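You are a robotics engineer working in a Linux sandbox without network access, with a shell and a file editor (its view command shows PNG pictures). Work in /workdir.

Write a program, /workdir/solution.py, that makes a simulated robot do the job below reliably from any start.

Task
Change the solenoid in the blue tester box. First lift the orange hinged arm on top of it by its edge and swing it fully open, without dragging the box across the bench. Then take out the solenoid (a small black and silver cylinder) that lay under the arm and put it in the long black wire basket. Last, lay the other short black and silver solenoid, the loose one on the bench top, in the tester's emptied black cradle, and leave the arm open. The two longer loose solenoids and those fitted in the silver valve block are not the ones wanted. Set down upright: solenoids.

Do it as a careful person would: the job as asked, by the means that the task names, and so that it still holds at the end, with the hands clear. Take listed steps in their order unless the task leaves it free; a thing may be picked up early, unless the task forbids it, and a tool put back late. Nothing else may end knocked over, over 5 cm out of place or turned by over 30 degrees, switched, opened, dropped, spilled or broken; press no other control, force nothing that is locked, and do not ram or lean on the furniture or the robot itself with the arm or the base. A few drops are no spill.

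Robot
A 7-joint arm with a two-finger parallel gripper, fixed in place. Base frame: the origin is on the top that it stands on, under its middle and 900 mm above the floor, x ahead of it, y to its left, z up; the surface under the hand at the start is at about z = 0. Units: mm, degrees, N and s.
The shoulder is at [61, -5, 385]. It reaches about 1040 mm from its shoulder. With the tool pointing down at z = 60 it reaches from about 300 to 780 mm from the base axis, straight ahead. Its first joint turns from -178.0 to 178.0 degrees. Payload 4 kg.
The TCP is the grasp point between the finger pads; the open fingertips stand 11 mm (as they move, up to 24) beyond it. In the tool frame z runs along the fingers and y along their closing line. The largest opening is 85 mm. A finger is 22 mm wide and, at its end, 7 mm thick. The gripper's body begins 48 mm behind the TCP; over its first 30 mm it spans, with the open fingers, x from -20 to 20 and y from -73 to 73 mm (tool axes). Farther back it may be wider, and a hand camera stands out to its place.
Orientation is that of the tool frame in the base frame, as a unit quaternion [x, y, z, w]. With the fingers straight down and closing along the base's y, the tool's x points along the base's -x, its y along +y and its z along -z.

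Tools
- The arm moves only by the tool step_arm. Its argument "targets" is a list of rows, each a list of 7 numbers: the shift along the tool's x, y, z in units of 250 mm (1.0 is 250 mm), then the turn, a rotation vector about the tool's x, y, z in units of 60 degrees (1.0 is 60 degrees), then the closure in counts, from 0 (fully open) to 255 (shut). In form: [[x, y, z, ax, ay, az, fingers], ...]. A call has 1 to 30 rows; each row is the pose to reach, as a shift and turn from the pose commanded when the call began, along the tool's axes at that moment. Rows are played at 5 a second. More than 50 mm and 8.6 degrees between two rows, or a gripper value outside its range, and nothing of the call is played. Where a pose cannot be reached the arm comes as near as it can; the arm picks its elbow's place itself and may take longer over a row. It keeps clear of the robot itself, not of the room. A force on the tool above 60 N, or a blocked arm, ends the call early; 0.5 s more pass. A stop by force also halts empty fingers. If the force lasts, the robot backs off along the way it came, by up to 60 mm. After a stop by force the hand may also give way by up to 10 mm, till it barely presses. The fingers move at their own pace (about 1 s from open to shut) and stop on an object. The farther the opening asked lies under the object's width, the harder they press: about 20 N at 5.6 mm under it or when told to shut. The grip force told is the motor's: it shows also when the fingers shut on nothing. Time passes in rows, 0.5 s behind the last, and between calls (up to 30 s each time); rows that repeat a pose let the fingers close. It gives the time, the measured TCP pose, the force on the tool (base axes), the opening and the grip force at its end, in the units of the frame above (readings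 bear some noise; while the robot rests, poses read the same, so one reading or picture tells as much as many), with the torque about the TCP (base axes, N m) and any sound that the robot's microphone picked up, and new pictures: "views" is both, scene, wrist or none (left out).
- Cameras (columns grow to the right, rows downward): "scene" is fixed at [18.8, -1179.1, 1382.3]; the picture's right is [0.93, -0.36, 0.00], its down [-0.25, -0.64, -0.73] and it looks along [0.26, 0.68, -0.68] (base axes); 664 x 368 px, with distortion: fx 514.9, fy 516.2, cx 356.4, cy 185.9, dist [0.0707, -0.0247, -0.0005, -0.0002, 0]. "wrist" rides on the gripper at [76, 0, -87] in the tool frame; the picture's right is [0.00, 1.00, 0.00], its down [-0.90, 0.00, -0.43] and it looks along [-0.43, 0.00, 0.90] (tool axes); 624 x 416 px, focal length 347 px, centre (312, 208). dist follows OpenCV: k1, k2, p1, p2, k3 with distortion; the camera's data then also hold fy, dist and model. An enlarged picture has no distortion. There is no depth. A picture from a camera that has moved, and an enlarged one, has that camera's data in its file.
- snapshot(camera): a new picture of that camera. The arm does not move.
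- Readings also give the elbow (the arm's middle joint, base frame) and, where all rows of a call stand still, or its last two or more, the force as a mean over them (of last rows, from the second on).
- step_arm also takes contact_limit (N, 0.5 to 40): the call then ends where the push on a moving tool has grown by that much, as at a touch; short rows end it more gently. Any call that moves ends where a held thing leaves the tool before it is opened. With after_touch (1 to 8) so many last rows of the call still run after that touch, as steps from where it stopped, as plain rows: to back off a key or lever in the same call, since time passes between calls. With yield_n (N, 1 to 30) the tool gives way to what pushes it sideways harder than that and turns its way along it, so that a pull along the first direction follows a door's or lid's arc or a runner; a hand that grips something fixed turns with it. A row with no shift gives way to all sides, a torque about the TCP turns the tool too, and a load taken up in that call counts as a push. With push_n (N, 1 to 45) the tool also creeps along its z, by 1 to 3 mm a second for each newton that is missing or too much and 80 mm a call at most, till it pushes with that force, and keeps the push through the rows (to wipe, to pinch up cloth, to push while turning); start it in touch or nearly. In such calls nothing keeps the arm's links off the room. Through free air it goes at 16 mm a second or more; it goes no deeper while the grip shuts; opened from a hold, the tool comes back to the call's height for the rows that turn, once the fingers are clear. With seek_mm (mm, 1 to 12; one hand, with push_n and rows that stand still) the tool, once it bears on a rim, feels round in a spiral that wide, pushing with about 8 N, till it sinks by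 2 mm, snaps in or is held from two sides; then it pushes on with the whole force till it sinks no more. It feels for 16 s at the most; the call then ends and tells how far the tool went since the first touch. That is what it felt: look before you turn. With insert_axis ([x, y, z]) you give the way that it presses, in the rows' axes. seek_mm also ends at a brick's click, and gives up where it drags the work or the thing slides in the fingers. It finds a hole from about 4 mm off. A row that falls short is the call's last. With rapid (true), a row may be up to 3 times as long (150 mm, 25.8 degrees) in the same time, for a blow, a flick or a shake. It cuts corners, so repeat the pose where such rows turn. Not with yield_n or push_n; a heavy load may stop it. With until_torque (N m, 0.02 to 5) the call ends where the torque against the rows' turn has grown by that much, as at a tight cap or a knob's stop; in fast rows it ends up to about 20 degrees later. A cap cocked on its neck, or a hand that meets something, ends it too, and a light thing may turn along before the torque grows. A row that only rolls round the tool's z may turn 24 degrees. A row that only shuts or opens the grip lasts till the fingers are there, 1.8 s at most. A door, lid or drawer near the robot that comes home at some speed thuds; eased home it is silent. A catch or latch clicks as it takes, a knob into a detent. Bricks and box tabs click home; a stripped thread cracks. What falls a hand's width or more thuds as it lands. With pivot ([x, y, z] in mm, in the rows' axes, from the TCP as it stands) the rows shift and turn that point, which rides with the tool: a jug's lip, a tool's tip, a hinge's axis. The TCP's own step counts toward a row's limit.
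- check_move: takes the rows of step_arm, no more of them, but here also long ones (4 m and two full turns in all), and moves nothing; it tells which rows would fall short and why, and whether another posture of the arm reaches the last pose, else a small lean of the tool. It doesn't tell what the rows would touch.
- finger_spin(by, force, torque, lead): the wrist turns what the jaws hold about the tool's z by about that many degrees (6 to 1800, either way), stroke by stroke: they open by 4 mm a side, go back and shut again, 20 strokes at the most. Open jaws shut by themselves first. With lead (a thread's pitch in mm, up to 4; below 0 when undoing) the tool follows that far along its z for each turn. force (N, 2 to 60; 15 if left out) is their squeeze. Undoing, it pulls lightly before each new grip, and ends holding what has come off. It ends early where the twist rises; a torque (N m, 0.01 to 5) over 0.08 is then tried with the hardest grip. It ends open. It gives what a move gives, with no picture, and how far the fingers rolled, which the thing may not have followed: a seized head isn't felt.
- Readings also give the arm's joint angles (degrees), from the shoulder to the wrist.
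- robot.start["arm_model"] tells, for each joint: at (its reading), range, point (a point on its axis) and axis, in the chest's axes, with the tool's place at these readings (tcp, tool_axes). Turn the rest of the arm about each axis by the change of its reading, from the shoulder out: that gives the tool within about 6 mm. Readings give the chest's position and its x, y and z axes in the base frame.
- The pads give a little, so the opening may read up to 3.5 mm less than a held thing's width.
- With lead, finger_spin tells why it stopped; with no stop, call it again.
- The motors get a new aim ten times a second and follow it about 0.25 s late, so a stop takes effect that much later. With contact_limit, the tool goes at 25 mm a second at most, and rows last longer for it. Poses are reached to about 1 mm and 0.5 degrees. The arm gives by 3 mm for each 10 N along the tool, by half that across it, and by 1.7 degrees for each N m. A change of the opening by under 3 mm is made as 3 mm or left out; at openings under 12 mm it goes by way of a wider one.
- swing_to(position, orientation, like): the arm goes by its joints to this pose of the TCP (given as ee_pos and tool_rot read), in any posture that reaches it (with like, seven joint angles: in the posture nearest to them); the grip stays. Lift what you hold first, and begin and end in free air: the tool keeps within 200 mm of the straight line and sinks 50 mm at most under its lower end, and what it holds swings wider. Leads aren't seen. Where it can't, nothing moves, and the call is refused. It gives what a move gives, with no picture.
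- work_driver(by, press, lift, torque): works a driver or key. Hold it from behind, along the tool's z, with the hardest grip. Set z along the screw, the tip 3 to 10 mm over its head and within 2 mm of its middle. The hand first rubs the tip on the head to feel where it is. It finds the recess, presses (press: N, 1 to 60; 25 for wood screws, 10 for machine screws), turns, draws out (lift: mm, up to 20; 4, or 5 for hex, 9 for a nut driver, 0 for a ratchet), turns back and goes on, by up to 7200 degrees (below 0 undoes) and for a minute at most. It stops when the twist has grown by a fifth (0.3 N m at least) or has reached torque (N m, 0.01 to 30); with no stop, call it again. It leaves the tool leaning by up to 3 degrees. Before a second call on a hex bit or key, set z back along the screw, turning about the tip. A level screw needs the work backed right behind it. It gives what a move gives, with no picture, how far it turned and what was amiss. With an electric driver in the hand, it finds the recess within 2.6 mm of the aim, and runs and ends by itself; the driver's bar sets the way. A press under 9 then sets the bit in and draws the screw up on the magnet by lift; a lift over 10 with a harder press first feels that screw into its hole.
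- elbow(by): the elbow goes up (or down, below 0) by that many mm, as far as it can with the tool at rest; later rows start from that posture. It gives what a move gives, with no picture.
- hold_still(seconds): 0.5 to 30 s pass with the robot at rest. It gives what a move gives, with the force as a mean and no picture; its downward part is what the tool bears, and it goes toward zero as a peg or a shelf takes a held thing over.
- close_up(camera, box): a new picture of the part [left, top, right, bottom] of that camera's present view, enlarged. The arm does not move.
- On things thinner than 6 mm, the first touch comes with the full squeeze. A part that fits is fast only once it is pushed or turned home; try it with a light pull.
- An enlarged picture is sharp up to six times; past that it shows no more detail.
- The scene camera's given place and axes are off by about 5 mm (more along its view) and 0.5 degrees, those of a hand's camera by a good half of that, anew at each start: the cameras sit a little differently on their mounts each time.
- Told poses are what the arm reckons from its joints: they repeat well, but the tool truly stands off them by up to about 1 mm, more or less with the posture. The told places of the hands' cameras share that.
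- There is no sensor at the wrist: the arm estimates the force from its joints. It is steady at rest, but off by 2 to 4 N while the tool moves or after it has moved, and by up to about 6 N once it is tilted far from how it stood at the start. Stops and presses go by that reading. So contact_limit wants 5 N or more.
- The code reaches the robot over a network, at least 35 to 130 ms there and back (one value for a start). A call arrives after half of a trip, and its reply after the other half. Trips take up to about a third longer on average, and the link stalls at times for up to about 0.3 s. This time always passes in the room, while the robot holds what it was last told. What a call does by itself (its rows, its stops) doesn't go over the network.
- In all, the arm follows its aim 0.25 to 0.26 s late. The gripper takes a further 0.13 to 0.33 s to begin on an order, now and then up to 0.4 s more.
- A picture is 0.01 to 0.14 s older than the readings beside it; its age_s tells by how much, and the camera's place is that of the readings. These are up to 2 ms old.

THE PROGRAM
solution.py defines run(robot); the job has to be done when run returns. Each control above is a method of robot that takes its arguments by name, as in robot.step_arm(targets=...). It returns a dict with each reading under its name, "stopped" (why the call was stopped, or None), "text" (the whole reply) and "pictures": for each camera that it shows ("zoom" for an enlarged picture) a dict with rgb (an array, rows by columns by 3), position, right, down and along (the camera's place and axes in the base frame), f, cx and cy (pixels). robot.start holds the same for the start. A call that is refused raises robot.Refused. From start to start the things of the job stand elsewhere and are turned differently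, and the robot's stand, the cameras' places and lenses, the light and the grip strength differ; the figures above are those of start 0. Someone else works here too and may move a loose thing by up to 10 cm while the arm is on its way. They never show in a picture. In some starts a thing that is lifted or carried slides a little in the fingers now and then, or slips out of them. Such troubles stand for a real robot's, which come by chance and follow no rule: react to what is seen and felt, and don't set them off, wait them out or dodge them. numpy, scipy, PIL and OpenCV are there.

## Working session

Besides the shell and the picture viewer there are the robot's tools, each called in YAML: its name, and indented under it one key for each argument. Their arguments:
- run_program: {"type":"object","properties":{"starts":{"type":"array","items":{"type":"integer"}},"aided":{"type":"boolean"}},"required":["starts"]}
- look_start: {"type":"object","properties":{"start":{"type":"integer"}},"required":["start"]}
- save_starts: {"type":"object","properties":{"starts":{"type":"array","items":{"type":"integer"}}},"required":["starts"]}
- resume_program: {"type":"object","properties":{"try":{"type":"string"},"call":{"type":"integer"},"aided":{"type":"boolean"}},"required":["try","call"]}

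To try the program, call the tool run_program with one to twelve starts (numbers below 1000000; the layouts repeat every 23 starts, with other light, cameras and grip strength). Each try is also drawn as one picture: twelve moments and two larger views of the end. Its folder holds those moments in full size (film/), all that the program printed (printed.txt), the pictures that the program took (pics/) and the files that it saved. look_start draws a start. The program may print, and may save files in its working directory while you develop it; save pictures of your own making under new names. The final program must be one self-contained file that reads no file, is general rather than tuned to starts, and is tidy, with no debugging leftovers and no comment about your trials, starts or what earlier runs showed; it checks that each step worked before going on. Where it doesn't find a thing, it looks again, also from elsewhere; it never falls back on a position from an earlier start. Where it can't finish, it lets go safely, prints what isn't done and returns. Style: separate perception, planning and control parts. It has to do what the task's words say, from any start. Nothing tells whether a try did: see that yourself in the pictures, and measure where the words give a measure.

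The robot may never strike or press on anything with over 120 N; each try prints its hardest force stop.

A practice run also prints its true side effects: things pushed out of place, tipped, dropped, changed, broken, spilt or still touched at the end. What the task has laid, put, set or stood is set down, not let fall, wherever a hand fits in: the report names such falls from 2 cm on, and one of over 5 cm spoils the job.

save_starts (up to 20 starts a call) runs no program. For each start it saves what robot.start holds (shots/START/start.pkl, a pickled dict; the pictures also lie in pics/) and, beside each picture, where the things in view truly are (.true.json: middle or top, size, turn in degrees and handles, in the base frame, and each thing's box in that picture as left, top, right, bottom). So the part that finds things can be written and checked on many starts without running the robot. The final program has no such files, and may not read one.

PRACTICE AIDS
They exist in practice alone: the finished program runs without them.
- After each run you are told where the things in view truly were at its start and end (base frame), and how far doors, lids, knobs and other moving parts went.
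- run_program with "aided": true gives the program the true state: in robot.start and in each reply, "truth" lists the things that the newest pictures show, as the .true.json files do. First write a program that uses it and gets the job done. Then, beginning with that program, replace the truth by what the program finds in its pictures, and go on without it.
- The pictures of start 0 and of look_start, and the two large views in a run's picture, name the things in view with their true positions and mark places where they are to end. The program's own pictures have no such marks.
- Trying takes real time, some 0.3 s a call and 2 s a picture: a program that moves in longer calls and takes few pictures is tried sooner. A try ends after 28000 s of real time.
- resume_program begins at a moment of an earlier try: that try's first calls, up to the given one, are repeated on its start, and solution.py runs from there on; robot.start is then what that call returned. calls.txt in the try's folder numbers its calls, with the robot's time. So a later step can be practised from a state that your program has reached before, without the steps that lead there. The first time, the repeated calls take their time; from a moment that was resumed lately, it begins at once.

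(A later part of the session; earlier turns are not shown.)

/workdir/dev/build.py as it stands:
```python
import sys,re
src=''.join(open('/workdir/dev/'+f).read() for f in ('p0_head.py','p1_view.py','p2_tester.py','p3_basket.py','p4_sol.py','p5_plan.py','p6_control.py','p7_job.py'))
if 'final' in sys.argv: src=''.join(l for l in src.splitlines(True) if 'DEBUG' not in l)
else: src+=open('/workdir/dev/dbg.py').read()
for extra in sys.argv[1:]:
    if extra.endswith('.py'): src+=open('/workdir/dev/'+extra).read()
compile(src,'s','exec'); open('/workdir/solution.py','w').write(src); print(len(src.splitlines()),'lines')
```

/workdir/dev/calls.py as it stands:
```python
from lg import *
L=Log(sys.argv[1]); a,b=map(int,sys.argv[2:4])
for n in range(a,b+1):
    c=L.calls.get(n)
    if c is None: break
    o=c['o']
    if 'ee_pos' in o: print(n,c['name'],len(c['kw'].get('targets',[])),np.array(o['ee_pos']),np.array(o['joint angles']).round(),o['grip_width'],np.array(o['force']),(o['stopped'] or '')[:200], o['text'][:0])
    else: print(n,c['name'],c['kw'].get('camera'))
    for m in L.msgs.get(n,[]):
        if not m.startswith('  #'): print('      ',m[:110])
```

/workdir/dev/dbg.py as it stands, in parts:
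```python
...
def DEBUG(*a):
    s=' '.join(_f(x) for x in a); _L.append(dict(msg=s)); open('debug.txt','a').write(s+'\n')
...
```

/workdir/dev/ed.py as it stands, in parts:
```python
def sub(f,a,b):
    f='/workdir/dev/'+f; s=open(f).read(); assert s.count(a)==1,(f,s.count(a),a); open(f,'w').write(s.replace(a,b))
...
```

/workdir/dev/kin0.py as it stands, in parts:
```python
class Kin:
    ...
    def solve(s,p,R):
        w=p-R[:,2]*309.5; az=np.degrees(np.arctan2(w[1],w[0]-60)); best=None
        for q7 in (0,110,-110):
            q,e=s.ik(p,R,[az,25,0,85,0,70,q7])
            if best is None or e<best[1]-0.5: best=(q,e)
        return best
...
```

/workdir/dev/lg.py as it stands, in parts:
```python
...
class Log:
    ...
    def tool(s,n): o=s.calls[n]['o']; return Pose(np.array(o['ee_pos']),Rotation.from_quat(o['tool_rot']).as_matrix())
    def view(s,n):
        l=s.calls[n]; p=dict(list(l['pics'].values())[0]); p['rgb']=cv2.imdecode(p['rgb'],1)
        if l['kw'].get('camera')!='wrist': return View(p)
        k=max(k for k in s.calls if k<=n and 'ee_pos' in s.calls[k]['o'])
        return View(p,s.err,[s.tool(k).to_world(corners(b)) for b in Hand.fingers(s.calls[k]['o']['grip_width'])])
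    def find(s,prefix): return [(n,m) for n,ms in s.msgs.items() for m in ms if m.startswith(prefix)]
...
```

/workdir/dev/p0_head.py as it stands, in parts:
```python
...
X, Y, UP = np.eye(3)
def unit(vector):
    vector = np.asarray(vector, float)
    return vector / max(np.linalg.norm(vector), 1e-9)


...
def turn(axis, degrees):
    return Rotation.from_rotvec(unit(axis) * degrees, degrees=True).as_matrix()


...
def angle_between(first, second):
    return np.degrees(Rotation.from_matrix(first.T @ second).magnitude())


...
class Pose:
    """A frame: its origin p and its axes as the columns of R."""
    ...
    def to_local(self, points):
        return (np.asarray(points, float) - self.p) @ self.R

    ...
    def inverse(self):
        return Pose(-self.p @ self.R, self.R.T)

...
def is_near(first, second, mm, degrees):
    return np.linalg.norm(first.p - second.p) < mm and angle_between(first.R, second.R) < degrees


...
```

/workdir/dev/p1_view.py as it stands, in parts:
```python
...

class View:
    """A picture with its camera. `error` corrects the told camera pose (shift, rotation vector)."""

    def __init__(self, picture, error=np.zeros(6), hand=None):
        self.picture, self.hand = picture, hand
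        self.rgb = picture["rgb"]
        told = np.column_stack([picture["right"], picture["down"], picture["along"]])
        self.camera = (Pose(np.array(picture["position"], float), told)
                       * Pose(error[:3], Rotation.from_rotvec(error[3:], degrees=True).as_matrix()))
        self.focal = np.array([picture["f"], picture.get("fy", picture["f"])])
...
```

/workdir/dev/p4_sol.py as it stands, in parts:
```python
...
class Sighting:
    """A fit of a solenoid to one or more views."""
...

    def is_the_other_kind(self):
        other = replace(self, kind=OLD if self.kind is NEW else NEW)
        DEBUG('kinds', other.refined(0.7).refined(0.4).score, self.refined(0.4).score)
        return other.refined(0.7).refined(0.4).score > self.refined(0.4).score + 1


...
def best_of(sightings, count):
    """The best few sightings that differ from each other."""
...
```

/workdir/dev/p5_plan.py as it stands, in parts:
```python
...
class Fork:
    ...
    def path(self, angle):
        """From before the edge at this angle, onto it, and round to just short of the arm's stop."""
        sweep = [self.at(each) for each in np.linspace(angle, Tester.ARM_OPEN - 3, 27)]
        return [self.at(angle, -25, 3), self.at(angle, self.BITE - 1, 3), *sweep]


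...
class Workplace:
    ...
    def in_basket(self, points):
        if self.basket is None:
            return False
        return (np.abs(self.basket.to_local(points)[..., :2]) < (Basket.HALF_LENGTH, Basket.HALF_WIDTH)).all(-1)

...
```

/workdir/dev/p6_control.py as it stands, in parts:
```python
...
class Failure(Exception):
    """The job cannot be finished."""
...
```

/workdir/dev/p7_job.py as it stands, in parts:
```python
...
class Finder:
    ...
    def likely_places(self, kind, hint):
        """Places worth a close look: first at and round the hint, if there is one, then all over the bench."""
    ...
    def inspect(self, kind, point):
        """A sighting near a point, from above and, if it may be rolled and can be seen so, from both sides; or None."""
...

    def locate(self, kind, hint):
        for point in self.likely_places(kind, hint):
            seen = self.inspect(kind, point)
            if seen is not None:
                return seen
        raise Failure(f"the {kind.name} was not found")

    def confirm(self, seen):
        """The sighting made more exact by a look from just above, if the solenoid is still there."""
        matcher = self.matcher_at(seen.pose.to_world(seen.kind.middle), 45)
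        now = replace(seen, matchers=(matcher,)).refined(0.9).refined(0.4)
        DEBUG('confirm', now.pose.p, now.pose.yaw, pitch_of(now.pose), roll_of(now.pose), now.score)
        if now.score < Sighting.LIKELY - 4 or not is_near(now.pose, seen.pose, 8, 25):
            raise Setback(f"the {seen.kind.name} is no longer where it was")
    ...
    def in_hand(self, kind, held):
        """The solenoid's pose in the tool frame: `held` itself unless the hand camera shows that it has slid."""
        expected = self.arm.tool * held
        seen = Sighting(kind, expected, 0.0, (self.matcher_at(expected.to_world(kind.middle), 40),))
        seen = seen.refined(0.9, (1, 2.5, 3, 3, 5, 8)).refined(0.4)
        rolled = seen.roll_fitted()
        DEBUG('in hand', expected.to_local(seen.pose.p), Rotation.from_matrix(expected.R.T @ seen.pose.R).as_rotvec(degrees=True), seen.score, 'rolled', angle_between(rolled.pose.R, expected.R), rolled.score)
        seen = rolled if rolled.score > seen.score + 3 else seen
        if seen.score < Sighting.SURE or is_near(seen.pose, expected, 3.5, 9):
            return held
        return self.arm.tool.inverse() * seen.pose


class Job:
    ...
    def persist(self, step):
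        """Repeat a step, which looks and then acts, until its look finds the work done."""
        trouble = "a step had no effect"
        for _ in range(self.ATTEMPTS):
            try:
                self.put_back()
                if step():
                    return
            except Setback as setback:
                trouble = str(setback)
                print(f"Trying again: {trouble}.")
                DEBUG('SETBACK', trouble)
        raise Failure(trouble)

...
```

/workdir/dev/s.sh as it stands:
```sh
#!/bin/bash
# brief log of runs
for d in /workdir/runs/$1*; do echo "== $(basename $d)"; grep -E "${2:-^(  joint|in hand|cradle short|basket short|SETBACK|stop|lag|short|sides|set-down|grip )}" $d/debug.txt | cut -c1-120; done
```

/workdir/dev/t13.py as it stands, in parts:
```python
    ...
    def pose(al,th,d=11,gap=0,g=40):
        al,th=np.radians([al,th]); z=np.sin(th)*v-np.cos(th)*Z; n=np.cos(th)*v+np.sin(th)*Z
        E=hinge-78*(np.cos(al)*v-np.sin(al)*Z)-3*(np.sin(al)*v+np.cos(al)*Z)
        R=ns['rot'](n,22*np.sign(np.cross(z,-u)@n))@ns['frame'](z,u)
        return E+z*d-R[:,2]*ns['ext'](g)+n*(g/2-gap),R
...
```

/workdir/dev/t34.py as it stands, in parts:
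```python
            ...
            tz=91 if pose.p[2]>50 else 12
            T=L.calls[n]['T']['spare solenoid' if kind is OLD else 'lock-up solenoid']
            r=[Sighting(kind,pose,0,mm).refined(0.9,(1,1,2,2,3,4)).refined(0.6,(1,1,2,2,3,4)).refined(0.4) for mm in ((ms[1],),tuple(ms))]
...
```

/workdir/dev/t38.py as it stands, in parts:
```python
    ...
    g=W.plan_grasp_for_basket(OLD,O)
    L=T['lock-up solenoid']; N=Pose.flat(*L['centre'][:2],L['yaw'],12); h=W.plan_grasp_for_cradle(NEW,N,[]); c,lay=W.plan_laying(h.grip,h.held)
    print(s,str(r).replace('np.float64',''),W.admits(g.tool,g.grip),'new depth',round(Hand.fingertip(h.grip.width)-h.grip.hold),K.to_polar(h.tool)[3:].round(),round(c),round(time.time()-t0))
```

```bash
cd /workdir; dev/s.sh 018_start3 'truth|SETBACK|stop|short|grasp|joint|sides'; dev/s.sh 018_start16 'truth|SETBACK|stop|short|grasp|joint|sides'; python dev/calls.py 018_start16 20 40
```

```text
== 018_start3
   truth spare [550.0 86.0 94.0] -45.0 tilt 0 [79.0 110.0]
   truth lock- [218.0 -317.0 16.0] -9.00 tilt 0 [0.0 31.0]
  joint [551.2 83.2 91.3] -44.9 -0.73 0.21 49.9
   truth spare [550.0 86.0 145.0] -44.0 tilt 0 [129.0 161.0]
   truth spare [882.0 11.0 174.0] -34.0 tilt 13 [153.0 196.0]
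   truth spare [886.0 6.0 175.0] -40.0 tilt 14 [154.0 196.0]
   truth spare [904.0 -5.0 81.0] -40.0 tilt 14 [60.0 102.0]
   truth spare [903.0 -5.0 33.0] -40.0 tilt 14 [12.0 54.0]
basket short 0.98 6.39 [-0.9 0.1 0.8]
   truth spare [903.0 -5.0 19.0] -44.0 tilt 0 [4.0 35.0]
grasp 2.98 54.5 [2.5 4.3 -33.0]
   truth lock- [198.0 -271.0 15.0] -7.00 tilt 1 [0.0 31.0]
   truth lock- [197.0 -272.0 16.0] -7.00 tilt 3 [0.0 32.0]
SETBACK the new solenoid is no longer where it was
   truth lock- [198.0 -271.0 16.0] -7.00 tilt 0 [0.0 31.0]
grasp 13.9 54.5 [4.0 9.2 -29.7]
  joint [199.6 -272.1 12.2] -6.98 0.20 0.51 53.5
   truth lock- [196.0 -271.0 15.0] -7.00 tilt 0 [0.0 31.0]
   truth lock- [197.0 -271.0 66.0] -7.00 tilt 1 [50.0 82.0]
   truth lock- [487.0 -144.0 25.0] -95.0 tilt 108 [9.0 41.0]
stop stopped in row 19: the held thing left the tool; the command [514.0 -33.0 247.7] [-0.7 -0.2 0.0]
SETBACK the solenoid slipped out of the fingers
sides 2 [482.2 -147.2 26.6] -94.7 -0.63 -110.1 54.5
grasp 236.8 54.5 [-4.4 19.5 10.9]
  joint [482.2 -147.2 26.3] -94.7 -0.58 -107.7 56.1
   truth lock- [496.0 -140.0 25.0] -145.0 tilt 108 [9.0 41.0]
stop stopped in row 7: the held thing left the tool; the commande [486.3 -144.7 86.2] [-1.1 1.8 -0.1]
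SETBACK the solenoid slipped out of the fingers
sides 2 [494.9 -145.5 26.6] -144.2 0.39 110.4 51.8
grasp 235.7 54.5 [-14.0 -14.2 -45.7]
  joint [494.7 -145.4 26.9] -144.2 -1.35 110.4 49.1
   truth lock- [495.0 -140.0 75.0] -144.0 tilt 109 [59.0 91.0]
   truth lock- [545.0 91.0 204.0] 135.0 tilt 44 [185.0 224.0]
   truth lock- [544.0 93.0 186.0] 136.0 tilt 44 [167.0 206.0]
   truth lock- [544.0 91.0 187.0] 135.0 tilt 44 [168.0 207.0]
   truth lock- [546.0 93.0 144.0] 136.0 tilt 40 [125.0 164.0]
   truth lock- [546.0 92.0 117.0] 136.0 tilt 40 [97.0 136.0]
   truth lock- [546.0 93.0 94.0] 136.0 tilt 40 [74.0 114.0]
cradle short 0.74 45.0 [-0.9 0.1 1.1]
   truth lock- [544.0 91.0 94.0] 135.0 tilt 30 [75.0 113.0]
sides 2 [539.8 90.7 91.0] 135.1 -0.91 30.7 52.8
grasp 19.5 54.5 [0.7 0.5 -144.8]
  joint [539.9 90.7 91.2] 135.2 -0.14 30.3 52.4
   truth lock- [543.0 91.0 144.0] 135.0 tilt 30 [125.0 164.0]
   truth lock- [544.0 91.0 188.0] 135.0 tilt 1 [172.0 204.0]
   truth lock- [544.0 93.0 188.0] 135.0 tilt 1 [172.0 204.0]
   truth lock- [544.0 91.0 148.0] 135.0 tilt 1 [132.0 164.0]
   truth lock- [544.0 93.0 120.0] 135.0 tilt 1 [104.0 136.0]
   truth lock- [544.0 91.0 95.0] 135.0 tilt 2 [79.0 111.0]
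cradle short 0.41 0.00 [-0.4 0.5 1.0]
== 018_start33
   truth spare [480.0 86.0 94.0] -45.0 tilt 0 [79.0 110.0]
   truth lock- [187.0 -361.0 16.0] 38.0 tilt 0 [0.0 31.0]
  joint [482.4 84.0 91.6] -45.2 -0.19 0.17 50.8
   truth spare [480.0 86.0 144.0] -45.0 tilt 0 [128.0 160.0]
   truth spare [769.0 -5.0 170.0] -53.0 tilt 1 [154.0 186.0]
   truth spare [766.0 -16.0 171.0] -51.0 tilt 1 [156.0 187.0]
   truth spare [779.0 -32.0 77.0] -51.0 tilt 0 [62.0 93.0]
   truth spare [778.0 -32.0 20.0] -51.0 tilt 0 [4.0 35.0]
basket short 0.71 0.00 [-0.2 0.3 0.0]
   truth spare [779.0 -31.0 19.0] -51.0 tilt 0 [4.0 35.0]
grasp 3.16 54.5 [-2.6 4.5 16.0]
   truth lock- [259.0 -398.0 16.0] 37.0 tilt 0 [0.0 31.0]
SETBACK the new solenoid is no longer where it was
grasp 0.20 54.5 [-0.5 -0.1 10.2]
  joint [263.0 -396.6 10.9] 36.7 -0.33 0.24 53.8
   truth lock- [260.0 -398.0 65.0] 36.0 tilt 1 [50.0 81.0]
   truth lock- [487.0 0.0 237.0] -31.0 tilt 1 [222.0 253.0]
   truth lock- [476.0 92.0 181.0] -45.0 tilt 0 [165.0 196.0]
   truth lock- [472.0 91.0 147.0] -45.0 tilt 0 [131.0 163.0]
   truth lock- [474.0 91.0 119.0] -45.0 tilt 1 [103.0 135.0]
   truth lock- [473.0 91.0 97.0] -45.0 tilt 1 [81.0 113.0]
cradle short 0.70 -0.00 [0.4 -0.3 -1.2]
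   truth lock- [473.0 92.0 94.0] -45.0 tilt 0 [79.0 110.0]
== 018_start16
   truth spare [444.0 121.0 94.0] -45.0 tilt 0 [79.0 110.0]
   truth lock- [269.0 -396.0 16.0] -16.0 tilt 0 [0.0 31.0]
  joint [445.3 119.9 91.1] -44.9 -0.60 -0.02 55.7
   truth spare [443.0 122.0 144.0] -44.0 tilt 0 [128.0 160.0]
   truth spare [816.0 63.0 177.0] -46.0 tilt 0 [162.0 193.0]
   truth spare [816.0 65.0 177.0] -46.0 tilt 0 [161.0 192.0]
   truth spare [816.0 60.0 177.0] -50.0 tilt 1 [161.0 193.0]
   truth spare [831.0 46.0 84.0] -49.0 tilt 1 [68.0 99.0]
   truth spare [830.0 47.0 31.0] -50.0 tilt 1 [15.0 47.0]
basket short 0.47 8.58 [-1.3 0.6 -1.1]
   truth spare [831.0 45.0 19.0] -50.0 tilt 0 [4.0 35.0]
grasp 0.07 54.5 [-0.1 0.1 -43.3]
   truth lock- [274.0 -332.0 16.0] -24.0 tilt 0 [0.0 31.0]
SETBACK the new solenoid is no longer where it was
grasp 0.42 54.5 [-0.6 0.9 -57.7]
  joint [275.9 -333.1 12.1] -24.6 -0.15 0.26 53.0
   truth lock- [261.0 -357.0 11.0] -24.0 tilt 108 [-5.0 27.0]
stop stopped in row 6: the held thing left the tool; the commande [273.3 -331.8 70.4] [-1.5 1.3 0.1]
SETBACK the solenoid slipped out of the fingers
sides 2 [264.3 -355.2 11.9] -24.4 -0.83 111.9 47.3
grasp 280.1 54.5 [14.2 14.1 137.3]
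  joint [264.3 -355.1 11.8] -24.2 -0.83 111.3 46.6
   truth lock- [260.0 -355.0 12.0] -25.0 tilt 90 [0.0 24.0]
stop stopped in row 7: the held thing left the tool; the commande [259.1 -357.6 77.1] [-1.7 1.5 0.2]
SETBACK the solenoid slipped out of the fingers
sides 2 [263.3 -353.0 11.3] -25.6 -0.90 90.8 50.4
grasp 199.6 54.5 [14.5 13.8 136.4]
  joint [263.2 -353.0 11.3] -25.3 0.30 90.5 49.6
   truth lock- [259.0 -356.0 61.0] -25.0 tilt 90 [49.0 73.0]
   truth lock- [440.0 -121.0 221.0] -131.0 tilt 73 [196.0 245.0]
   truth lock- [440.0 130.0 184.0] 134.0 tilt 39 [164.0 204.0]
   truth lock- [440.0 130.0 186.0] 134.0 tilt 39 [165.0 206.0]
   truth lock- [440.0 128.0 146.0] 136.0 tilt 35 [127.0 166.0]
   truth lock- [439.0 129.0 119.0] 135.0 tilt 35 [99.0 138.0]
   truth lock- [440.0 130.0 96.0] 135.0 tilt 35 [76.0 115.0]
cradle short 0.40 25.0 [-0.4 1.1 0.7]
   truth lock- [439.0 129.0 94.0] 136.0 tilt 30 [75.0 113.0]
sides 2 [434.5 130.3 91.0] 136.1 0.49 31.0 56.4
grasp 21.0 54.5 [-0.4 -0.2 -153.0]
  joint [434.5 130.3 91.2] 136.1 0.41 31.2 55.8
   truth lock- [438.0 130.0 145.0] 136.0 tilt 29 [125.0 164.0]
   truth lock- [438.0 128.0 188.0] 135.0 tilt 1 [172.0 204.0]
   truth lock- [438.0 129.0 148.0] 136.0 tilt 1 [132.0 164.0]
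   truth lock- [438.0 128.0 120.0] 135.0 tilt 1 [104.0 136.0]
   truth lock- [437.0 129.0 97.0] 135.0 tilt 1 [81.0 113.0]
cradle short 0.54 -0.00 [-1.7 0.9 0.3]
   truth lock- [438.0 129.0 95.0] 135.0 tilt 0 [79.0 110.0]
20 step_arm 4 [536.1 172.7 270.7] [ 17.  44.  13.  71. -24.  84. -45.] 40.7 [-1.8  1.7  1.7]  
21 step_arm 4 [536.1 172.7 270.4] [ 17.  44.  13.  71. -24.  84. -45.] 84.9 [-1.8  1.7  1.7]  
22 step_arm 15 [437.7 127.8 250.9] [  51.   28.   45.  110.  -24.   52. -129.] 84.9 [-1.8  1.4 -0.5]  
23 snapshot wrist
       refit [-0.0 -0.4] 0.30 0.79
       arm 109.0 0.91
24 snapshot scene
25 step_arm 21 [817.3  -6.7 291.8] [ -3.  56.   4.  40. -13.  67.  12.] 84.9 [-2.8  0.7  1.3]  
26 step_arm 4 [862.2 -41.9 300.3] [ -7.  66.   1.  20. -12.  75.  29.] 84.9 [-1.1  2.1  1.3]  
27 step_arm 2 [861.4 -43.1 301.2] [ -7.  67.   1.  16. -12.  78.  29.] 84.9 [-1.6  0.5  1.9]  
28 snapshot wrist
       basket fit [897.2 -26.8 0.0] 134.4 1.33 0.84
29 step_arm 2 [861.4 -43.1 301.6] [ -7.  67.   1.  16. -12.  78.  29.] 84.9 [-1.6  0.4  1.9]  
30 step_arm 21 [486.5 125.7 252.4] [  41.   30.   37.  104.  -24.   52. -110.] 84.9 [-1.   1.1  1.8]  
31 step_arm 4 [437.6 128.6 250.2] [  50.   28.   44.  110.  -24.   52. -129.] 84.9 [0.8 1.7 2.4]  
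32 close_up wrist
       fit wrist old 35 [445.2 119.9 91.3] -44.6 -0.43 0.07 53.4
       kinds 42.5 53.6
       set-down 51.3 [-102.9 4.9 -0.7 -0.2 10.7] 15.1 16.3
       set-down 51.3 [-101.8 5.4 -0.2 -0.4 10.5] 11.8 13.1
33 step_arm 4 [437.5 128.2 249.9] [  50.   28.   43.  110.  -24.   52. -129.] 64.9 [0.6 2.  2.6]  
34 step_arm 4 [441.  119.9 157.5] [  31.   32.   24.  125.  -49.   24. -100.] 64.9 [0.4 0.4 0.7]  
35 close_up wrist
       confirm [445.2 119.8 91.3] -45.1 -0.58 0.30 57.9
         joint [445.3 119.9 91.1] -44.9 -0.60 -0.02 55.7
36 step_arm 2 [440.9 120.1 156.3] [  31.   32.   23.  125.  -50.   23. -101.] 64.9 [0.4 1.  1.1]  
37 step_arm 12 [441.  119.9 107.2] [ 21.  39.  10. 126. -61.  13. -89.] 64.9 [-1.5  0.4  1.6]  
38 step_arm 8 [441.1 119.9 107.4] [ 21.  39.  10. 126. -61.  13. -89.] 50.8 [-1.1  0.   2.1]  
       grip 50.8 22.1
39 step_arm 7 [441.  119.2 157.1] [  30.   32.   24.  125.  -50.   24. -100.] 50.8 [-2.   1.1 -1. ]  
          truth spare [443.0 122.0 144.0] -44.0 tilt 0 [128.0 160.0]
40 step_arm 18 [813.6  60.7 190.2] [   8.   72.   33.   24.  -39.   80. -130.] 50.8 [-1.9  2.5 -1.6]  
          truth spare [816.0 63.0 177.0] -46.0 tilt 0 [162.0 193.0]
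```

```bash
cd /workdir; cat dev/lg.py; grep -H "in hand" runs/01[5678]*/debug.txt | sed 's/runs\///; s/\/debug.txt//' | cut -c1-120
```

```text
import pickle,sys,glob,warnings,time,json
warnings.simplefilter('ignore')
DEBUG=lambda *a: None
exec(''.join(open('/workdir/dev/'+f).read() for f in ('p0_head.py','p1_view.py','p2_tester.py','p3_basket.py','p4_sol.py','p5_plan.py')))
np.set_printoptions(suppress=True,linewidth=200,precision=1)
class Log:
    def __init__(s,run):
        s.name=run; s.L=pickle.load(open(f'/workdir/runs/{run}/log.pkl','rb')); s.err=np.zeros(6); s.calls={}; s.msgs={}; T={}; last=0
        for l in s.L:
            if 'msg' in l:
                m=l['msg']; s.msgs.setdefault(last,[]).append(m)
                if m.startswith('tester ['):
                    p=m.replace('[',' ').replace(']',' ').split(); s.tester=Pose.flat(*map(float,p[1:4])); s.err=np.array(list(map(float,p[4:10])))
            else:
                T={**T,**{t['name']:t for t in l['o'].get('truth') or []}}; l['T']=T; s.calls[l['n']]=l; last=l['n']
    def tool(s,n): o=s.calls[n]['o']; return Pose(np.array(o['ee_pos']),Rotation.from_quat(o['tool_rot']).as_matrix())
    def view(s,n):
        l=s.calls[n]; p=dict(list(l['pics'].values())[0]); p['rgb']=cv2.imdecode(p['rgb'],1)
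        if l['kw'].get('camera')!='wrist': return View(p)
        k=max(k for k in s.calls if k<=n and 'ee_pos' in s.calls[k]['o'])
        return View(p,s.err,[s.tool(k).to_world(corners(b)) for b in Hand.fingers(s.calls[k]['o']['grip_width'])])
    def find(s,prefix): return [(n,m) for n,ms in s.msgs.items() for m in ms if m.startswith(prefix)]
def draw(v,pose,kind,txt='',im=None):
    im=np.ascontiguousarray(v.rgb[:,:,::-1]) if im is None else im
    if pose is not None:
      A=np.linspace(0,2*np.pi,25)
      for x,r in ((kind.back,12),(kind.FRONT,12),(kind.tip,5.2)):
        cv2.polylines(im,[(v.project(pose.to_world(np.c_[A*0+x,r*np.cos(A),r*np.sin(A)]))*16).astype(np.int32)],False,(0,255,0),1,16,4)
      for s in (-1,1): cv2.polylines(im,[(v.project(pose.to_world([[-5,s*4.1-1.6,19.2],[2.7,s*4.1-1.6,19.2],[2.7,s*4.1+1.6,19.2],[-5,s*4.1+1.6,19.2]]))*16).astype(np.int32)],True,(255,0,0),1,16,4)
    cv2.putText(im,txt,(4,22),0,.7,(0,255,255),2); return im
def mont(ims,cols,sc):
    ims=[cv2.resize(i,None,fx=sc,fy=sc,interpolation=cv2.INTER_AREA) for i in ims]
    h=max(i.shape[0] for i in ims); w=max(i.shape[1] for i in ims)
    ims=[cv2.copyMakeBorder(i,0,h-i.shape[0],0,w-i.shape[1],0) for i in ims]
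    while len(ims)%cols: ims.append(ims[0]*0)
    cv2.imwrite('/workdir/m.png',np.vstack([np.hstack(ims[i:i+cols]) for i in range(0,len(ims),cols)]))
if __name__=='__main__':
    ims=[]
    for a in sys.argv[3:]:
        run,ns=a.split(':'); L=Log(run)
        for n in ns.split(','): ims.append(draw(L.view(int(n)),None,None,f'{run[9:]} #{n}'))
    mont(ims,int(sys.argv[1]),float(sys.argv[2]))
015_start0:in hand [-0.1 1.1 -2.7] [-1.2 3.1 -1.0] 41.0 rolled 3.74 41.6
015_start0:in hand [-0.3 -3.2 -3.0] [-6.6 0.2 0.5] 43.4 rolled 6.89 44.3
015_start0:in hand [-0.4 2.4 1.7] [2.2 1.7 2.2] 40.0 rolled 1.56 42.0
015_start0:in hand [-0.3 -1.9 -0.7] [0.7 0.7 -0.5] 42.7 rolled 1.20 42.9
015_start10:in hand [1.0 1.5 -2.2] [-0.0 -0.3 -0.8] 42.6 rolled 0.62 43.0
015_start10:in hand [1.1 2.3 -3.4] [-1.4 -1.0 -1.1] 44.6 rolled 1.90 49.5
015_start3:in hand [-0.3 -0.9 1.0] [0.4 1.0 0.4] 24.4 rolled 38.2 28.0
015_start3:in hand [-0.3 0.4 -2.3] [-1.0 0.1 0.4] 49.2 rolled 0.75 50.0
015_start7:in hand [-0.8 1.6 -2.5] [-0.3 -2.0 -1.3] 46.8 rolled 2.35 47.0
015_start7:in hand [0.5 1.7 -2.7] [0.9 -0.7 -1.4] 42.9 rolled 1.80 43.1
015_start7:in hand [0.2 -1.3 2.2] [-1.1 0.6 0.9] 45.0 rolled 1.78 45.9
016_start1:in hand [-0.9 1.6 -1.5] [-0.7 -2.0 -1.6] 44.3 rolled 0.64 45.6
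016_start1:in hand [-0.7 2.4 -0.1] [5.9 0.1 -2.9] 42.8 rolled 5.89 42.7
016_start1:in hand [-0.1 2.9 -1.8] [-1.1 -1.2 -2.3] 41.1 rolled 2.22 43.6
016_start13:in hand [-0.6 1.5 -0.8] [0.2 -0.3 0.0] 42.9 rolled 0.91 42.9
016_start13:in hand [-0.4 1.5 -0.9] [0.2 0.3 0.1] 48.9 rolled 0.60 49.3
016_start2:in hand [-0.3 0.4 -1.9] [0.2 -0.1 0.8] 46.1 rolled 0.83 46.2
016_start2:in hand [-0.3 1.4 -1.2] [0.4 -0.2 0.2] 51.1 rolled 0.75 51.1
016_start4:in hand [-0.4 2.3 -2.1] [-0.9 2.2 1.0] 39.4 rolled 2.51 39.6
016_start4:in hand [0.6 0.4 -0.9] [0.2 -0.9 -0.3] 41.6 rolled 0.64 41.7
016_start4:in hand [0.8 1.0 -2.3] [-0.1 -1.0 -0.7] 43.9 rolled 0.33 44.5
016_start7:in hand [-0.7 2.3 -7.1] [-0.5 -2.0 -1.2] 46.8 rolled 2.60 47.0
016_start7:in hand [-0.6 0.2 -0.9] [-0.0 2.5 1.5] 47.6 rolled 3.13 48.4
016_start7:in hand [0.6 -1.2 -1.4] [0.5 0.9 -0.4] 47.6 rolled 1.18 47.7
016_start8:in hand [1.1 1.4 -2.7] [0.1 -1.1 -1.9] 35.7 rolled 0.63 36.1
016_start8:in hand [-0.0 -0.4 1.5] [1.7 1.0 1.7] 34.8 rolled 3.04 34.9
016_start8:in hand [0.5 2.3 -1.1] [0.7 0.7 0.1] 48.2 rolled 1.31 48.2
017_start0:in hand [1.0 2.7 -5.7] [0.4 -3.0 -2.6] 37.0 rolled 4.60 37.2
017_start0:in hand [0.2 -0.1 -0.4] [-1.0 -0.1 -0.8] 36.5 rolled 1.19 36.6
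017_start0:in hand [-0.4 -0.4 -3.4] [0.4 0.8 -1.0] 45.6 rolled 1.25 45.7
017_start10:in hand [1.1 -0.3 3.9] [-17.5 3.3 0.9] 38.8 rolled 40.9 40.6
017_start10:in hand [0.4 2.0 1.5] [5.5 -0.6 0.7] 40.8 rolled 5.28 40.9
017_start10:in hand [0.3 3.2 -1.6] [-3.0 -0.0 0.8] 53.5 rolled 2.97 53.9
017_start10:in hand [0.7 1.3 -1.3] [-1.0 -0.2 0.5] 47.7 rolled 0.99 46.9
017_start11:in hand [0.1 0.9 -0.3] [1.3 0.7 0.0] 32.3 rolled 1.32 32.4
017_start11:in hand [-0.6 1.6 -1.3] [1.2 0.0 0.1] 31.9 rolled 1.56 32.0
017_start11:in hand [-0.1 1.5 -2.0] [0.4 -3.4 -1.8] 45.3 rolled 4.11 44.3
017_start14:in hand [1.0 -1.8 -3.8] [-6.0 0.0 -2.4] 41.2 rolled 6.38 41.3
017_start14:in hand [0.4 0.1 -0.2] [0.0 0.2 -0.3] 42.4 rolled 0.60 42.4
017_start14:in hand [0.9 2.7 -2.6] [-0.2 0.3 0.5] 45.9 rolled 0.69 46.2
017_start16:in hand [-0.7 -0.6 -3.1] [0.8 -1.2 -1.8] 34.7 rolled 40.9 36.8
017_start16:in hand [-0.2 1.2 -1.9] [-0.8 -3.8 -2.0] 44.9 rolled 1.07 47.0
017_start18:in hand [-1.2 1.1 -1.2] [-0.7 0.9 0.3] 32.3 rolled 33.1 32.2
017_start18:in hand [0.8 -1.6 -4.7] [1.1 -0.1 0.3] 42.3 rolled 6.82 40.7
017_start19:in hand [0.4 1.5 -1.7] [-0.9 1.4 0.2] 32.2 rolled 1.15 32.4
017_start19:in hand [-0.3 0.1 -1.6] [-1.2 -1.4 -0.6] 44.9 rolled 1.11 47.0
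017_start6:in hand [1.4 2.3 -1.2] [-0.2 1.0 0.2] 35.5 rolled 1.05 35.6
017_start6:in hand [1.0 2.3 -0.4] [-0.5 0.9 -0.5] 32.0 rolled 1.20 32.3
017_start6:in hand [-0.1 -0.3 0.1] [1.4 0.1 -0.5] 41.7 rolled 1.46 41.4
018_start11:in hand [-0.2 2.7 -2.0] [-1.3 -2.5 -2.4] 51.8 rolled 3.75 51.9
018_start11:in hand [-0.9 3.5 -1.9] [-0.7 -0.2 0.9] 46.5 rolled 0.93 48.1
018_start11:in hand [0.8 -0.1 -0.8] [-1.0 -2.3 -3.2] 48.1 rolled 4.12 49.7
018_start11:in hand [-0.3 2.5 -4.2] [0.1 -2.7 -2.9] 46.0 rolled 3.90 46.3
018_start11:in hand [-1.0 -0.4 -3.3] [0.7 -1.4 0.7] 50.4 rolled 0.96 53.4
018_start16:in hand [-1.4 2.7 -3.3] [-1.4 0.1 0.3] 48.2 rolled 1.14 49.0
018_start16:in hand [0.1 -1.1 1.5] [1.0 -0.4 0.2] 49.3 rolled 1.63 49.2
018_start16:in hand [0.7 -0.3 1.0] [-11.4 0.3 -1.5] 43.0 rolled 24.4 44.5
018_start16:in hand [0.7 -1.5 0.5] [-0.8 0.1 -2.2] 47.9 rolled 2.36 48.0
018_start17:in hand [-0.1 0.7 -0.8] [-0.5 0.6 -0.3] 33.1 rolled 36.7 33.8
018_start17:in hand [-0.4 -0.5 -1.5] [1.5 -0.8 -1.0] 41.6 rolled 1.73 42.1
018_start19:in hand [0.0 1.0 -0.8] [-1.1 0.5 -0.1] 54.7 rolled 1.20 54.7
018_start19:in hand [-0.8 0.9 -1.8] [-0.6 0.0 0.4] 44.7 rolled 1.09 46.1
018_start3:in hand [-0.7 0.7 -5.4] [-2.0 -0.1 0.1] 51.0 rolled 1.93 51.0
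018_start3:in hand [-0.4 1.0 -1.1] [-0.4 -0.2 0.1] 52.6 rolled 0.67 52.9
018_start3:in hand [0.6 -1.1 -3.3] [4.0 -0.5 -0.3] 39.4 rolled 4.28 39.2
018_start3:in hand [0.2 -0.5 0.6] [-1.3 0.9 -0.9] 42.8 rolled 1.48 42.5
018_start33:in hand [0.4 1.0 -6.7] [1.5 -0.1 0.0] 41.0 rolled 0.67 43.2
018_start33:in hand [0.2 1.7 -2.9] [-0.8 -0.8 -0.5] 45.1 rolled 3.44 45.1
018_start33:in hand [0.9 2.3 -6.7] [-0.9 -0.8 -0.4] 42.6 rolled 6.93 38.9
```

```bash
cd /workdir/dev; export OMP_NUM_THREADS=1 OPENBLAS_NUM_THREADS=1; cat > t41.py <<'E'
from lg import *
import os,re
R=[]
for d in sorted(glob.glob('/workdir/runs/01[678]*')):
    L=Log(os.path.basename(d)); grips=[n for n,m in L.find('grip ')]
    for n,m in L.find('in hand'):
        g=max(k for k in grips if k<n); v=list(map(float,re.findall(r'-?\d+\.\d+',m)))
        k=max(k for k in L.calls if k<=n and 'ee_pos' in L.calls[k]['o']); tool=L.tool(k)
        name=min(('spare solenoid','lock-up solenoid'),key=lambda x:np.linalg.norm(np.array(L.calls[n]['T'].get(x,{'centre':[0,0,1e4]})['centre'])-tool.p))
        t1,t0=L.calls[n]['T'][name],L.calls[g]['T'][name]
        if t1['tilt']>16 or t0['tilt']>5: continue
        slide=tool.R@(tool.to_local(t1['centre'])-L.tool(g).to_local(t0['centre']))
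        E=turn(UP,t1['yaw']); off=E@v[:3]; ray=unit(np.array(t1['centre'])-L.view(n).camera.p)
        W=(np.eye(3)-np.outer(ray,ray))/0.7**2+np.outer(ray,ray)/3**2
        est=np.linalg.solve(W+np.diag([1/1.5**2,1/1.5**2,1/5**2]),W@off)
        print(d[-11:],name[:4],L.calls[g]['o']['grip_width'],'true',E.T@slide,'raw',np.array(v[:3]),'est',E.T@est,'ray',E.T@ray, 'along %.1f'%((off-slide)@ray),v[6]); R.append((E.T@slide,v[:3],E.T@est))
R=np.array(R); print(np.sqrt(((R[:,1]-R[:,0])**2).mean(0)),np.sqrt(((R[:,2]-R[:,0])**2).mean(0)))
E
python t41.py
```

```text
/016_start1 spar 51.3 true [-0.1  0.9  0.2] raw [-0.9  1.6 -1.5] est [-0.7  0.5 -0.4] ray [-0.   0.7 -0.8] along 1.7 44.3
016_start13 spar 50.8 true [ 0.1  0.4 -0.9] raw [-0.6  1.5 -0.8] est [-0.7  0.7 -0. ] ray [ 0.2  0.6 -0.8] along 0.4 42.9
016_start13 lock 53.9 true [-0.8 -1.2 -0.3] raw [-0.4  1.5 -0.9] est [-0.3  0.6  0.1] ray [ 0.   0.6 -0.8] along 2.2 48.9
/016_start2 spar 50.8 true [ 0.  -0.4  0.2] raw [-0.3  0.4 -1.9] est [-0.3  0.1 -1.6] ray [ 0.2  0.6 -0.8] along 2.0 46.1
/016_start2 lock 53.9 true [0.1 0.3 1. ] raw [-0.3  1.4 -1.2] est [-0.3  0.4 -0.4] ray [ 0.   0.7 -0.7] along 2.3 51.1
/016_start4 spar 50.7 true [-0.2 -0.2 -0.5] raw [-0.4  2.3 -2.1] est [-0.6  0.9 -0.7] ray [ 0.2  0.6 -0.8] along 2.8 39.4
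/016_start4 spar 50.7 true [-0.1  0.3 -1.4] raw [ 0.6  0.4 -0.9] est [ 0.4  0.1 -0.5] ray [ 0.2  0.6 -0.8] along -0.2 41.6
/016_start4 lock 54.1 true [ 0.2  0.6 -1.4] raw [ 0.8  1.  -2.3] est [ 0.6  0.3 -1.4] ray [ 0.   0.6 -0.8] along 1.0 43.9
/016_start7 spar 50.7 true [ 1.4  0.4 -4.5] raw [-0.7  2.3 -7.1] est [-0.8  0.8 -4.8] ray [ 0.1  0.5 -0.8] along 2.9 46.8
/016_start7 spar 50.7 true [ 1.8  0.  -4.6] raw [-0.6  0.2 -0.9] est [-0.5  0.1 -0.7] ray [ 0.1  0.5 -0.8] along -3.2 47.6
/016_start7 lock 54.0 true [-0.8 -0.3  1. ] raw [ 0.6 -1.2 -1.4] est [ 0.5 -0.3 -0.7] ray [ 0.  -0.8 -0.6] along 2.3 47.6
/016_start8 lock 54.0 true [-0.4 -0.1 -0.7] raw [ 0.5  2.3 -1.1] est [0.4 0.6 0. ] ray [-0.   0.8 -0.6] along 2.2 48.2
/017_start0 spar 50.8 true [-0.  -0.7 -2.2] raw [ 1.   2.7 -5.7] est [ 0.8  1.1 -3.1] ray [-0.   0.5 -0.9] along 4.7 37.0
/017_start0 spar 50.8 true [-0.2 -0.8 -2.4] raw [ 0.2 -0.1 -0.4] est [ 0.2 -0.1 -0.4] ray [-0.   0.5 -0.9] along -1.5 36.5
/017_start0 lock 54.5 true [-0.   0.1 -3.1] raw [-0.4 -0.4 -3.4] est [-0.3 -0.  -2.6] ray [ 0.  -0.5 -0.9] along 0.5 45.6
017_start10 lock 54.0 true [-0.4  1.7 -0.7] raw [ 0.7  1.3 -1.3] est [ 0.6  0.4 -0.4] ray [-0.   0.7 -0.7] along 0.2 47.7
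017_start11 spar 9.9 true [ 1.3 -0.  -0.5] raw [ 0.1  0.9 -0.3] est [0.1 0.3 0.2] ray [ 0.   0.7 -0.7] along 0.5 32.3
017_start11 spar 9.9 true [ 0.4  1.  -1.1] raw [-0.6  1.6 -1.3] est [-0.5  0.5 -0.3] ray [-0.   0.7 -0.7] along 0.6 31.9
017_start11 lock 53.9 true [-0.   0.5 -0.2] raw [-0.1  1.5 -2. ] est [-0.1  0.5 -0.9] ray [ 0.   0.6 -0.8] along 2.0 45.3
017_start14 spar 10.0 true [-0.6 -2.6 -2.6] raw [ 1.  -1.8 -3.8] est [ 0.8 -0.8 -4.5] ray [-0.   0.7 -0.7] along 1.4 41.2
017_start14 spar 10.0 true [ 0.6 -2.  -3.2] raw [ 0.4  0.1 -0.2] est [ 0.3  0.  -0.1] ray [-0.   0.8 -0.6] along -0.2 42.4
017_start14 lock 54.0 true [-0.6  0.4 -2. ] raw [ 0.9  2.7 -2.6] est [ 0.8  1.  -0.7] ray [-0.   0.6 -0.8] along 1.9 45.9
017_start16 spar 9.9 true [-0.2 -1.1 -1.9] raw [-0.7 -0.6 -3.1] est [-0.6 -0.4 -3.2] ray [-0.   0.7 -0.7] along 1.2 34.7
017_start16 lock 54.1 true [-0.2 -0.1 -1. ] raw [-0.2  1.2 -1.9] est [-0.2  0.4 -1. ] ray [ 0.   0.6 -0.8] along 1.5 44.9
017_start18 spar 10.1 true [ 0.5 -0.6 -0.6] raw [-1.2  1.1 -1.2] est [-1.1  0.4 -0.7] ray [ 0.1  0.8 -0.6] along 1.4 32.3
017_start18 lock 53.9 true [ 0.2  0.4 -2.3] raw [ 0.8 -1.6 -4.7] est [ 0.7 -0.4 -3.3] ray [-0.  -0.6 -0.8] along 3.1 42.3
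017_start19 spar 9.9 true [ 0.5  0.3 -0.7] raw [ 0.4  1.5 -1.7] est [ 0.3  0.4 -0.9] ray [-0.   0.8 -0.6] along 1.5 32.2
017_start19 lock 54.1 true [-0.5  0.1 -0. ] raw [-0.3  0.1 -1.6] est [-0.2 -0.  -1.4] ray [ 0.   0.6 -0.8] along 1.3 44.9
/017_start6 spar 10.0 true [ 0.9 -0.7 -1.1] raw [ 1.4  2.3 -1.2] est [ 1.1  0.6 -0.2] ray [ 0.   0.8 -0.5] along 2.6 35.5
/017_start6 spar 10.0 true [ 0.1 -0.5 -0.7] raw [ 1.   2.3 -0.4] est [0.8 0.6 0.6] ray [ 0.   0.8 -0.5] along 2.2 32.0
/017_start6 lock 54.0 true [-0.2 -0.6 -0.2] raw [-0.1 -0.3  0.1] est [-0.1 -0.1 -0.1] ray [ 0.   0.5 -0.9] along -0.1 41.7
018_start11 spar 50.8 true [ 0.8 -0.3  0.3] raw [-0.2  2.7 -2. ] est [-0.2  0.8 -0.4] ray [ 0.   0.7 -0.7] along 3.8 51.8
018_start11 spar 50.8 true [ 0.2 -0.4  1.1] raw [-0.9  3.5 -1.9] est [-0.7  1.1  0.1] ray [ 0.   0.7 -0.7] along 4.9 46.5
018_start11 spar 50.8 true [ 0.1 -0.4  0.8] raw [ 0.8 -0.1 -0.8] est [ 0.7 -0.1 -0.8] ray [ 0.   0.7 -0.7] along 1.3 48.1
018_start11 lock 53.9 true [-0.3  0.3 -0.6] raw [-0.3  2.5 -4.2] est [-0.3  0.8 -2.3] ray [ 0.   0.6 -0.8] along 4.2 46.0
018_start16 spar 50.8 true [-0.6  0.5  0.6] raw [-1.4  2.7 -3.3] est [-1.2  0.7 -1.7] ray [ 0.   0.8 -0.7] along 4.2 48.2
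018_start16 spar 50.8 true [-0.2 -0.9  0.9] raw [ 0.1 -1.1  1.5] est [ 0.1 -0.3  0.8] ray [ 0.   0.7 -0.7] along -0.5 49.3
018_start17 lock 54.0 true [1.1 0.2 1.7] raw [-0.4 -0.5 -1.5] est [-0.3 -0.1 -1. ] ray [-0.  -0.6 -0.8] along 3.0 41.6
018_start19 spar 50.8 true [ 0.4 -0.2  0.3] raw [ 0.   1.  -0.8] est [-0.   0.2 -0.3] ray [ 0.   0.8 -0.6] along 1.6 54.7
018_start19 lock 54.1 true [-0.2  0.1 -0.5] raw [-0.8  0.9 -1.8] est [-0.7  0.3 -1.1] ray [ 0.   0.6 -0.8] along 1.5 44.7
/018_start3 spar 50.8 true [ 1.5 -0.3 -5.1] raw [-0.7  0.7 -5.4] est [-0.7  0.1 -4.8] ray [ 0.2  0.8 -0.6] along 0.5 51.0
/018_start3 spar 50.8 true [ 1.8 -0.1 -5.5] raw [-0.4  1.  -1.1] est [-0.4  0.3 -0.6] ray [ 0.2  0.8 -0.6] along -2.2 52.6
018_start33 spar 50.8 true [-0.2  0.9 -7.4] raw [ 0.4  1.  -6.7] est [ 0.3  0.1 -5.2] ray [-0.   0.6 -0.8] along -0.5 41.0
018_start33 spar 50.8 true [ 0.2  0.9 -7.4] raw [ 0.2  1.7 -2.9] est [ 0.2  0.6 -1.4] ray [ 0.   0.5 -0.8] along -3.4 45.1
018_start33 lock 54.0 true [ 0.  -0.4 -3.3] raw [ 0.9  2.3 -6.7] est [ 0.8  0.6 -4.5] ray [-0.   0.6 -0.8] along 4.3 42.6
[1.  1.7 2.1] [1.  0.8 1.8]
```

```bash
cd /workdir/dev; cat ed.py; cat > /tmp/e.py <<'E'
import sys; sys.path.insert(0,'/workdir/dev')
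from ed import *
sub('p7_job.py','''    def locate(self, kind, hint):
        for point in self.likely_places(kind, hint):
            seen = self.inspect(kind, point)
            if seen is not None:
                return seen
        raise Failure(f"the {kind.name} was not found")
''','''    def locate(self, kind, hint):
        """The first sighting that is beyond doubt or, when all has been searched, the best of the others."""
        doubtful = []
        for point in self.likely_places(kind, hint):
            if all(np.linalg.norm((point - seen.pose.p)[:2]) > 15 for seen in doubtful):
                seen = self.inspect(kind, point)
                if seen is not None and (seen.score > Sighting.SURE + 3 or self.place.in_basket(seen.pose.p)):
                    return seen
                doubtful += filter(None, [seen])
        if not doubtful:
            raise Failure(f"the {kind.name} was not found")
        return best_of(doubtful, 1)[0]
''')
sub('p7_job.py','''        seen = rolled if rolled.score > seen.score + 3 else seen
        if seen.score < Sighting.SURE or is_near(seen.pose, expected, 3.5, 9):
            return held
        return self.arm.tool.inverse() * seen.pose
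''','''        seen = rolled if rolled.score > seen.score + 3 else seen
        slid = seen.slid_from(expected)
        DEBUG('   slid', expected.to_local(slid.p))
        return held if seen.score < Sighting.SURE or is_near(slid, expected, 2.5, 9) else self.arm.tool.inverse() * slid
''')
sub('p4_sol.py','''    def is_the_other_kind(self):''','''    def slid_from(self, expected):
        """The pose of a held solenoid. One view tells its distance poorly, so it is taken to have slid mostly downwards."""
        ray = unit(self.pose.p - self.matchers[-1].view.camera.p)
        nearer = (self.pose.p - expected.p)[:2] @ ray[:2] / (ray[:2] @ ray[:2] + 0.1)
        return Pose(self.pose.p - nearer * ray, self.pose.R if angle_between(self.pose.R, expected.R) > 9 else expected.R)

    def is_the_other_kind(self):''')
E
python /tmp/e.py; python build.py
```

```text
def sub(f,a,b):
    f='/workdir/dev/'+f; s=open(f).read(); assert s.count(a)==1,(f,s.count(a),a); open(f,'w').write(s.replace(a,b))
def between(f,a,z,b):
    f='/workdir/dev/'+f; s=open(f).read(); assert s.count(a)==1,(f,s.count(a),a); i=s.index(a); j=s.index(z,i+len(a)); open(f,'w').write(s[:i]+b+s[j:])
1998 lines
```

```bash
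cd /workdir/dev; cat > /tmp/e.py <<'E'
import sys; sys.path.insert(0,'/workdir/dev')
from ed import *
sub('p7_job.py','''            except Setback as setback:
                trouble = str(setback)
''','''            except (Setback, *FIT_ERRORS) as setback:
                trouble = str(setback)
''')
sub('p1_view.py','''class View:
''','''FIT_ERRORS = (ArithmeticError, LookupError, ValueError, cv2.error)  # from a picture that shows nothing to fit to


class View:
''')
E
python /tmp/e.py; python build.py
```

```text
2001 lines
```

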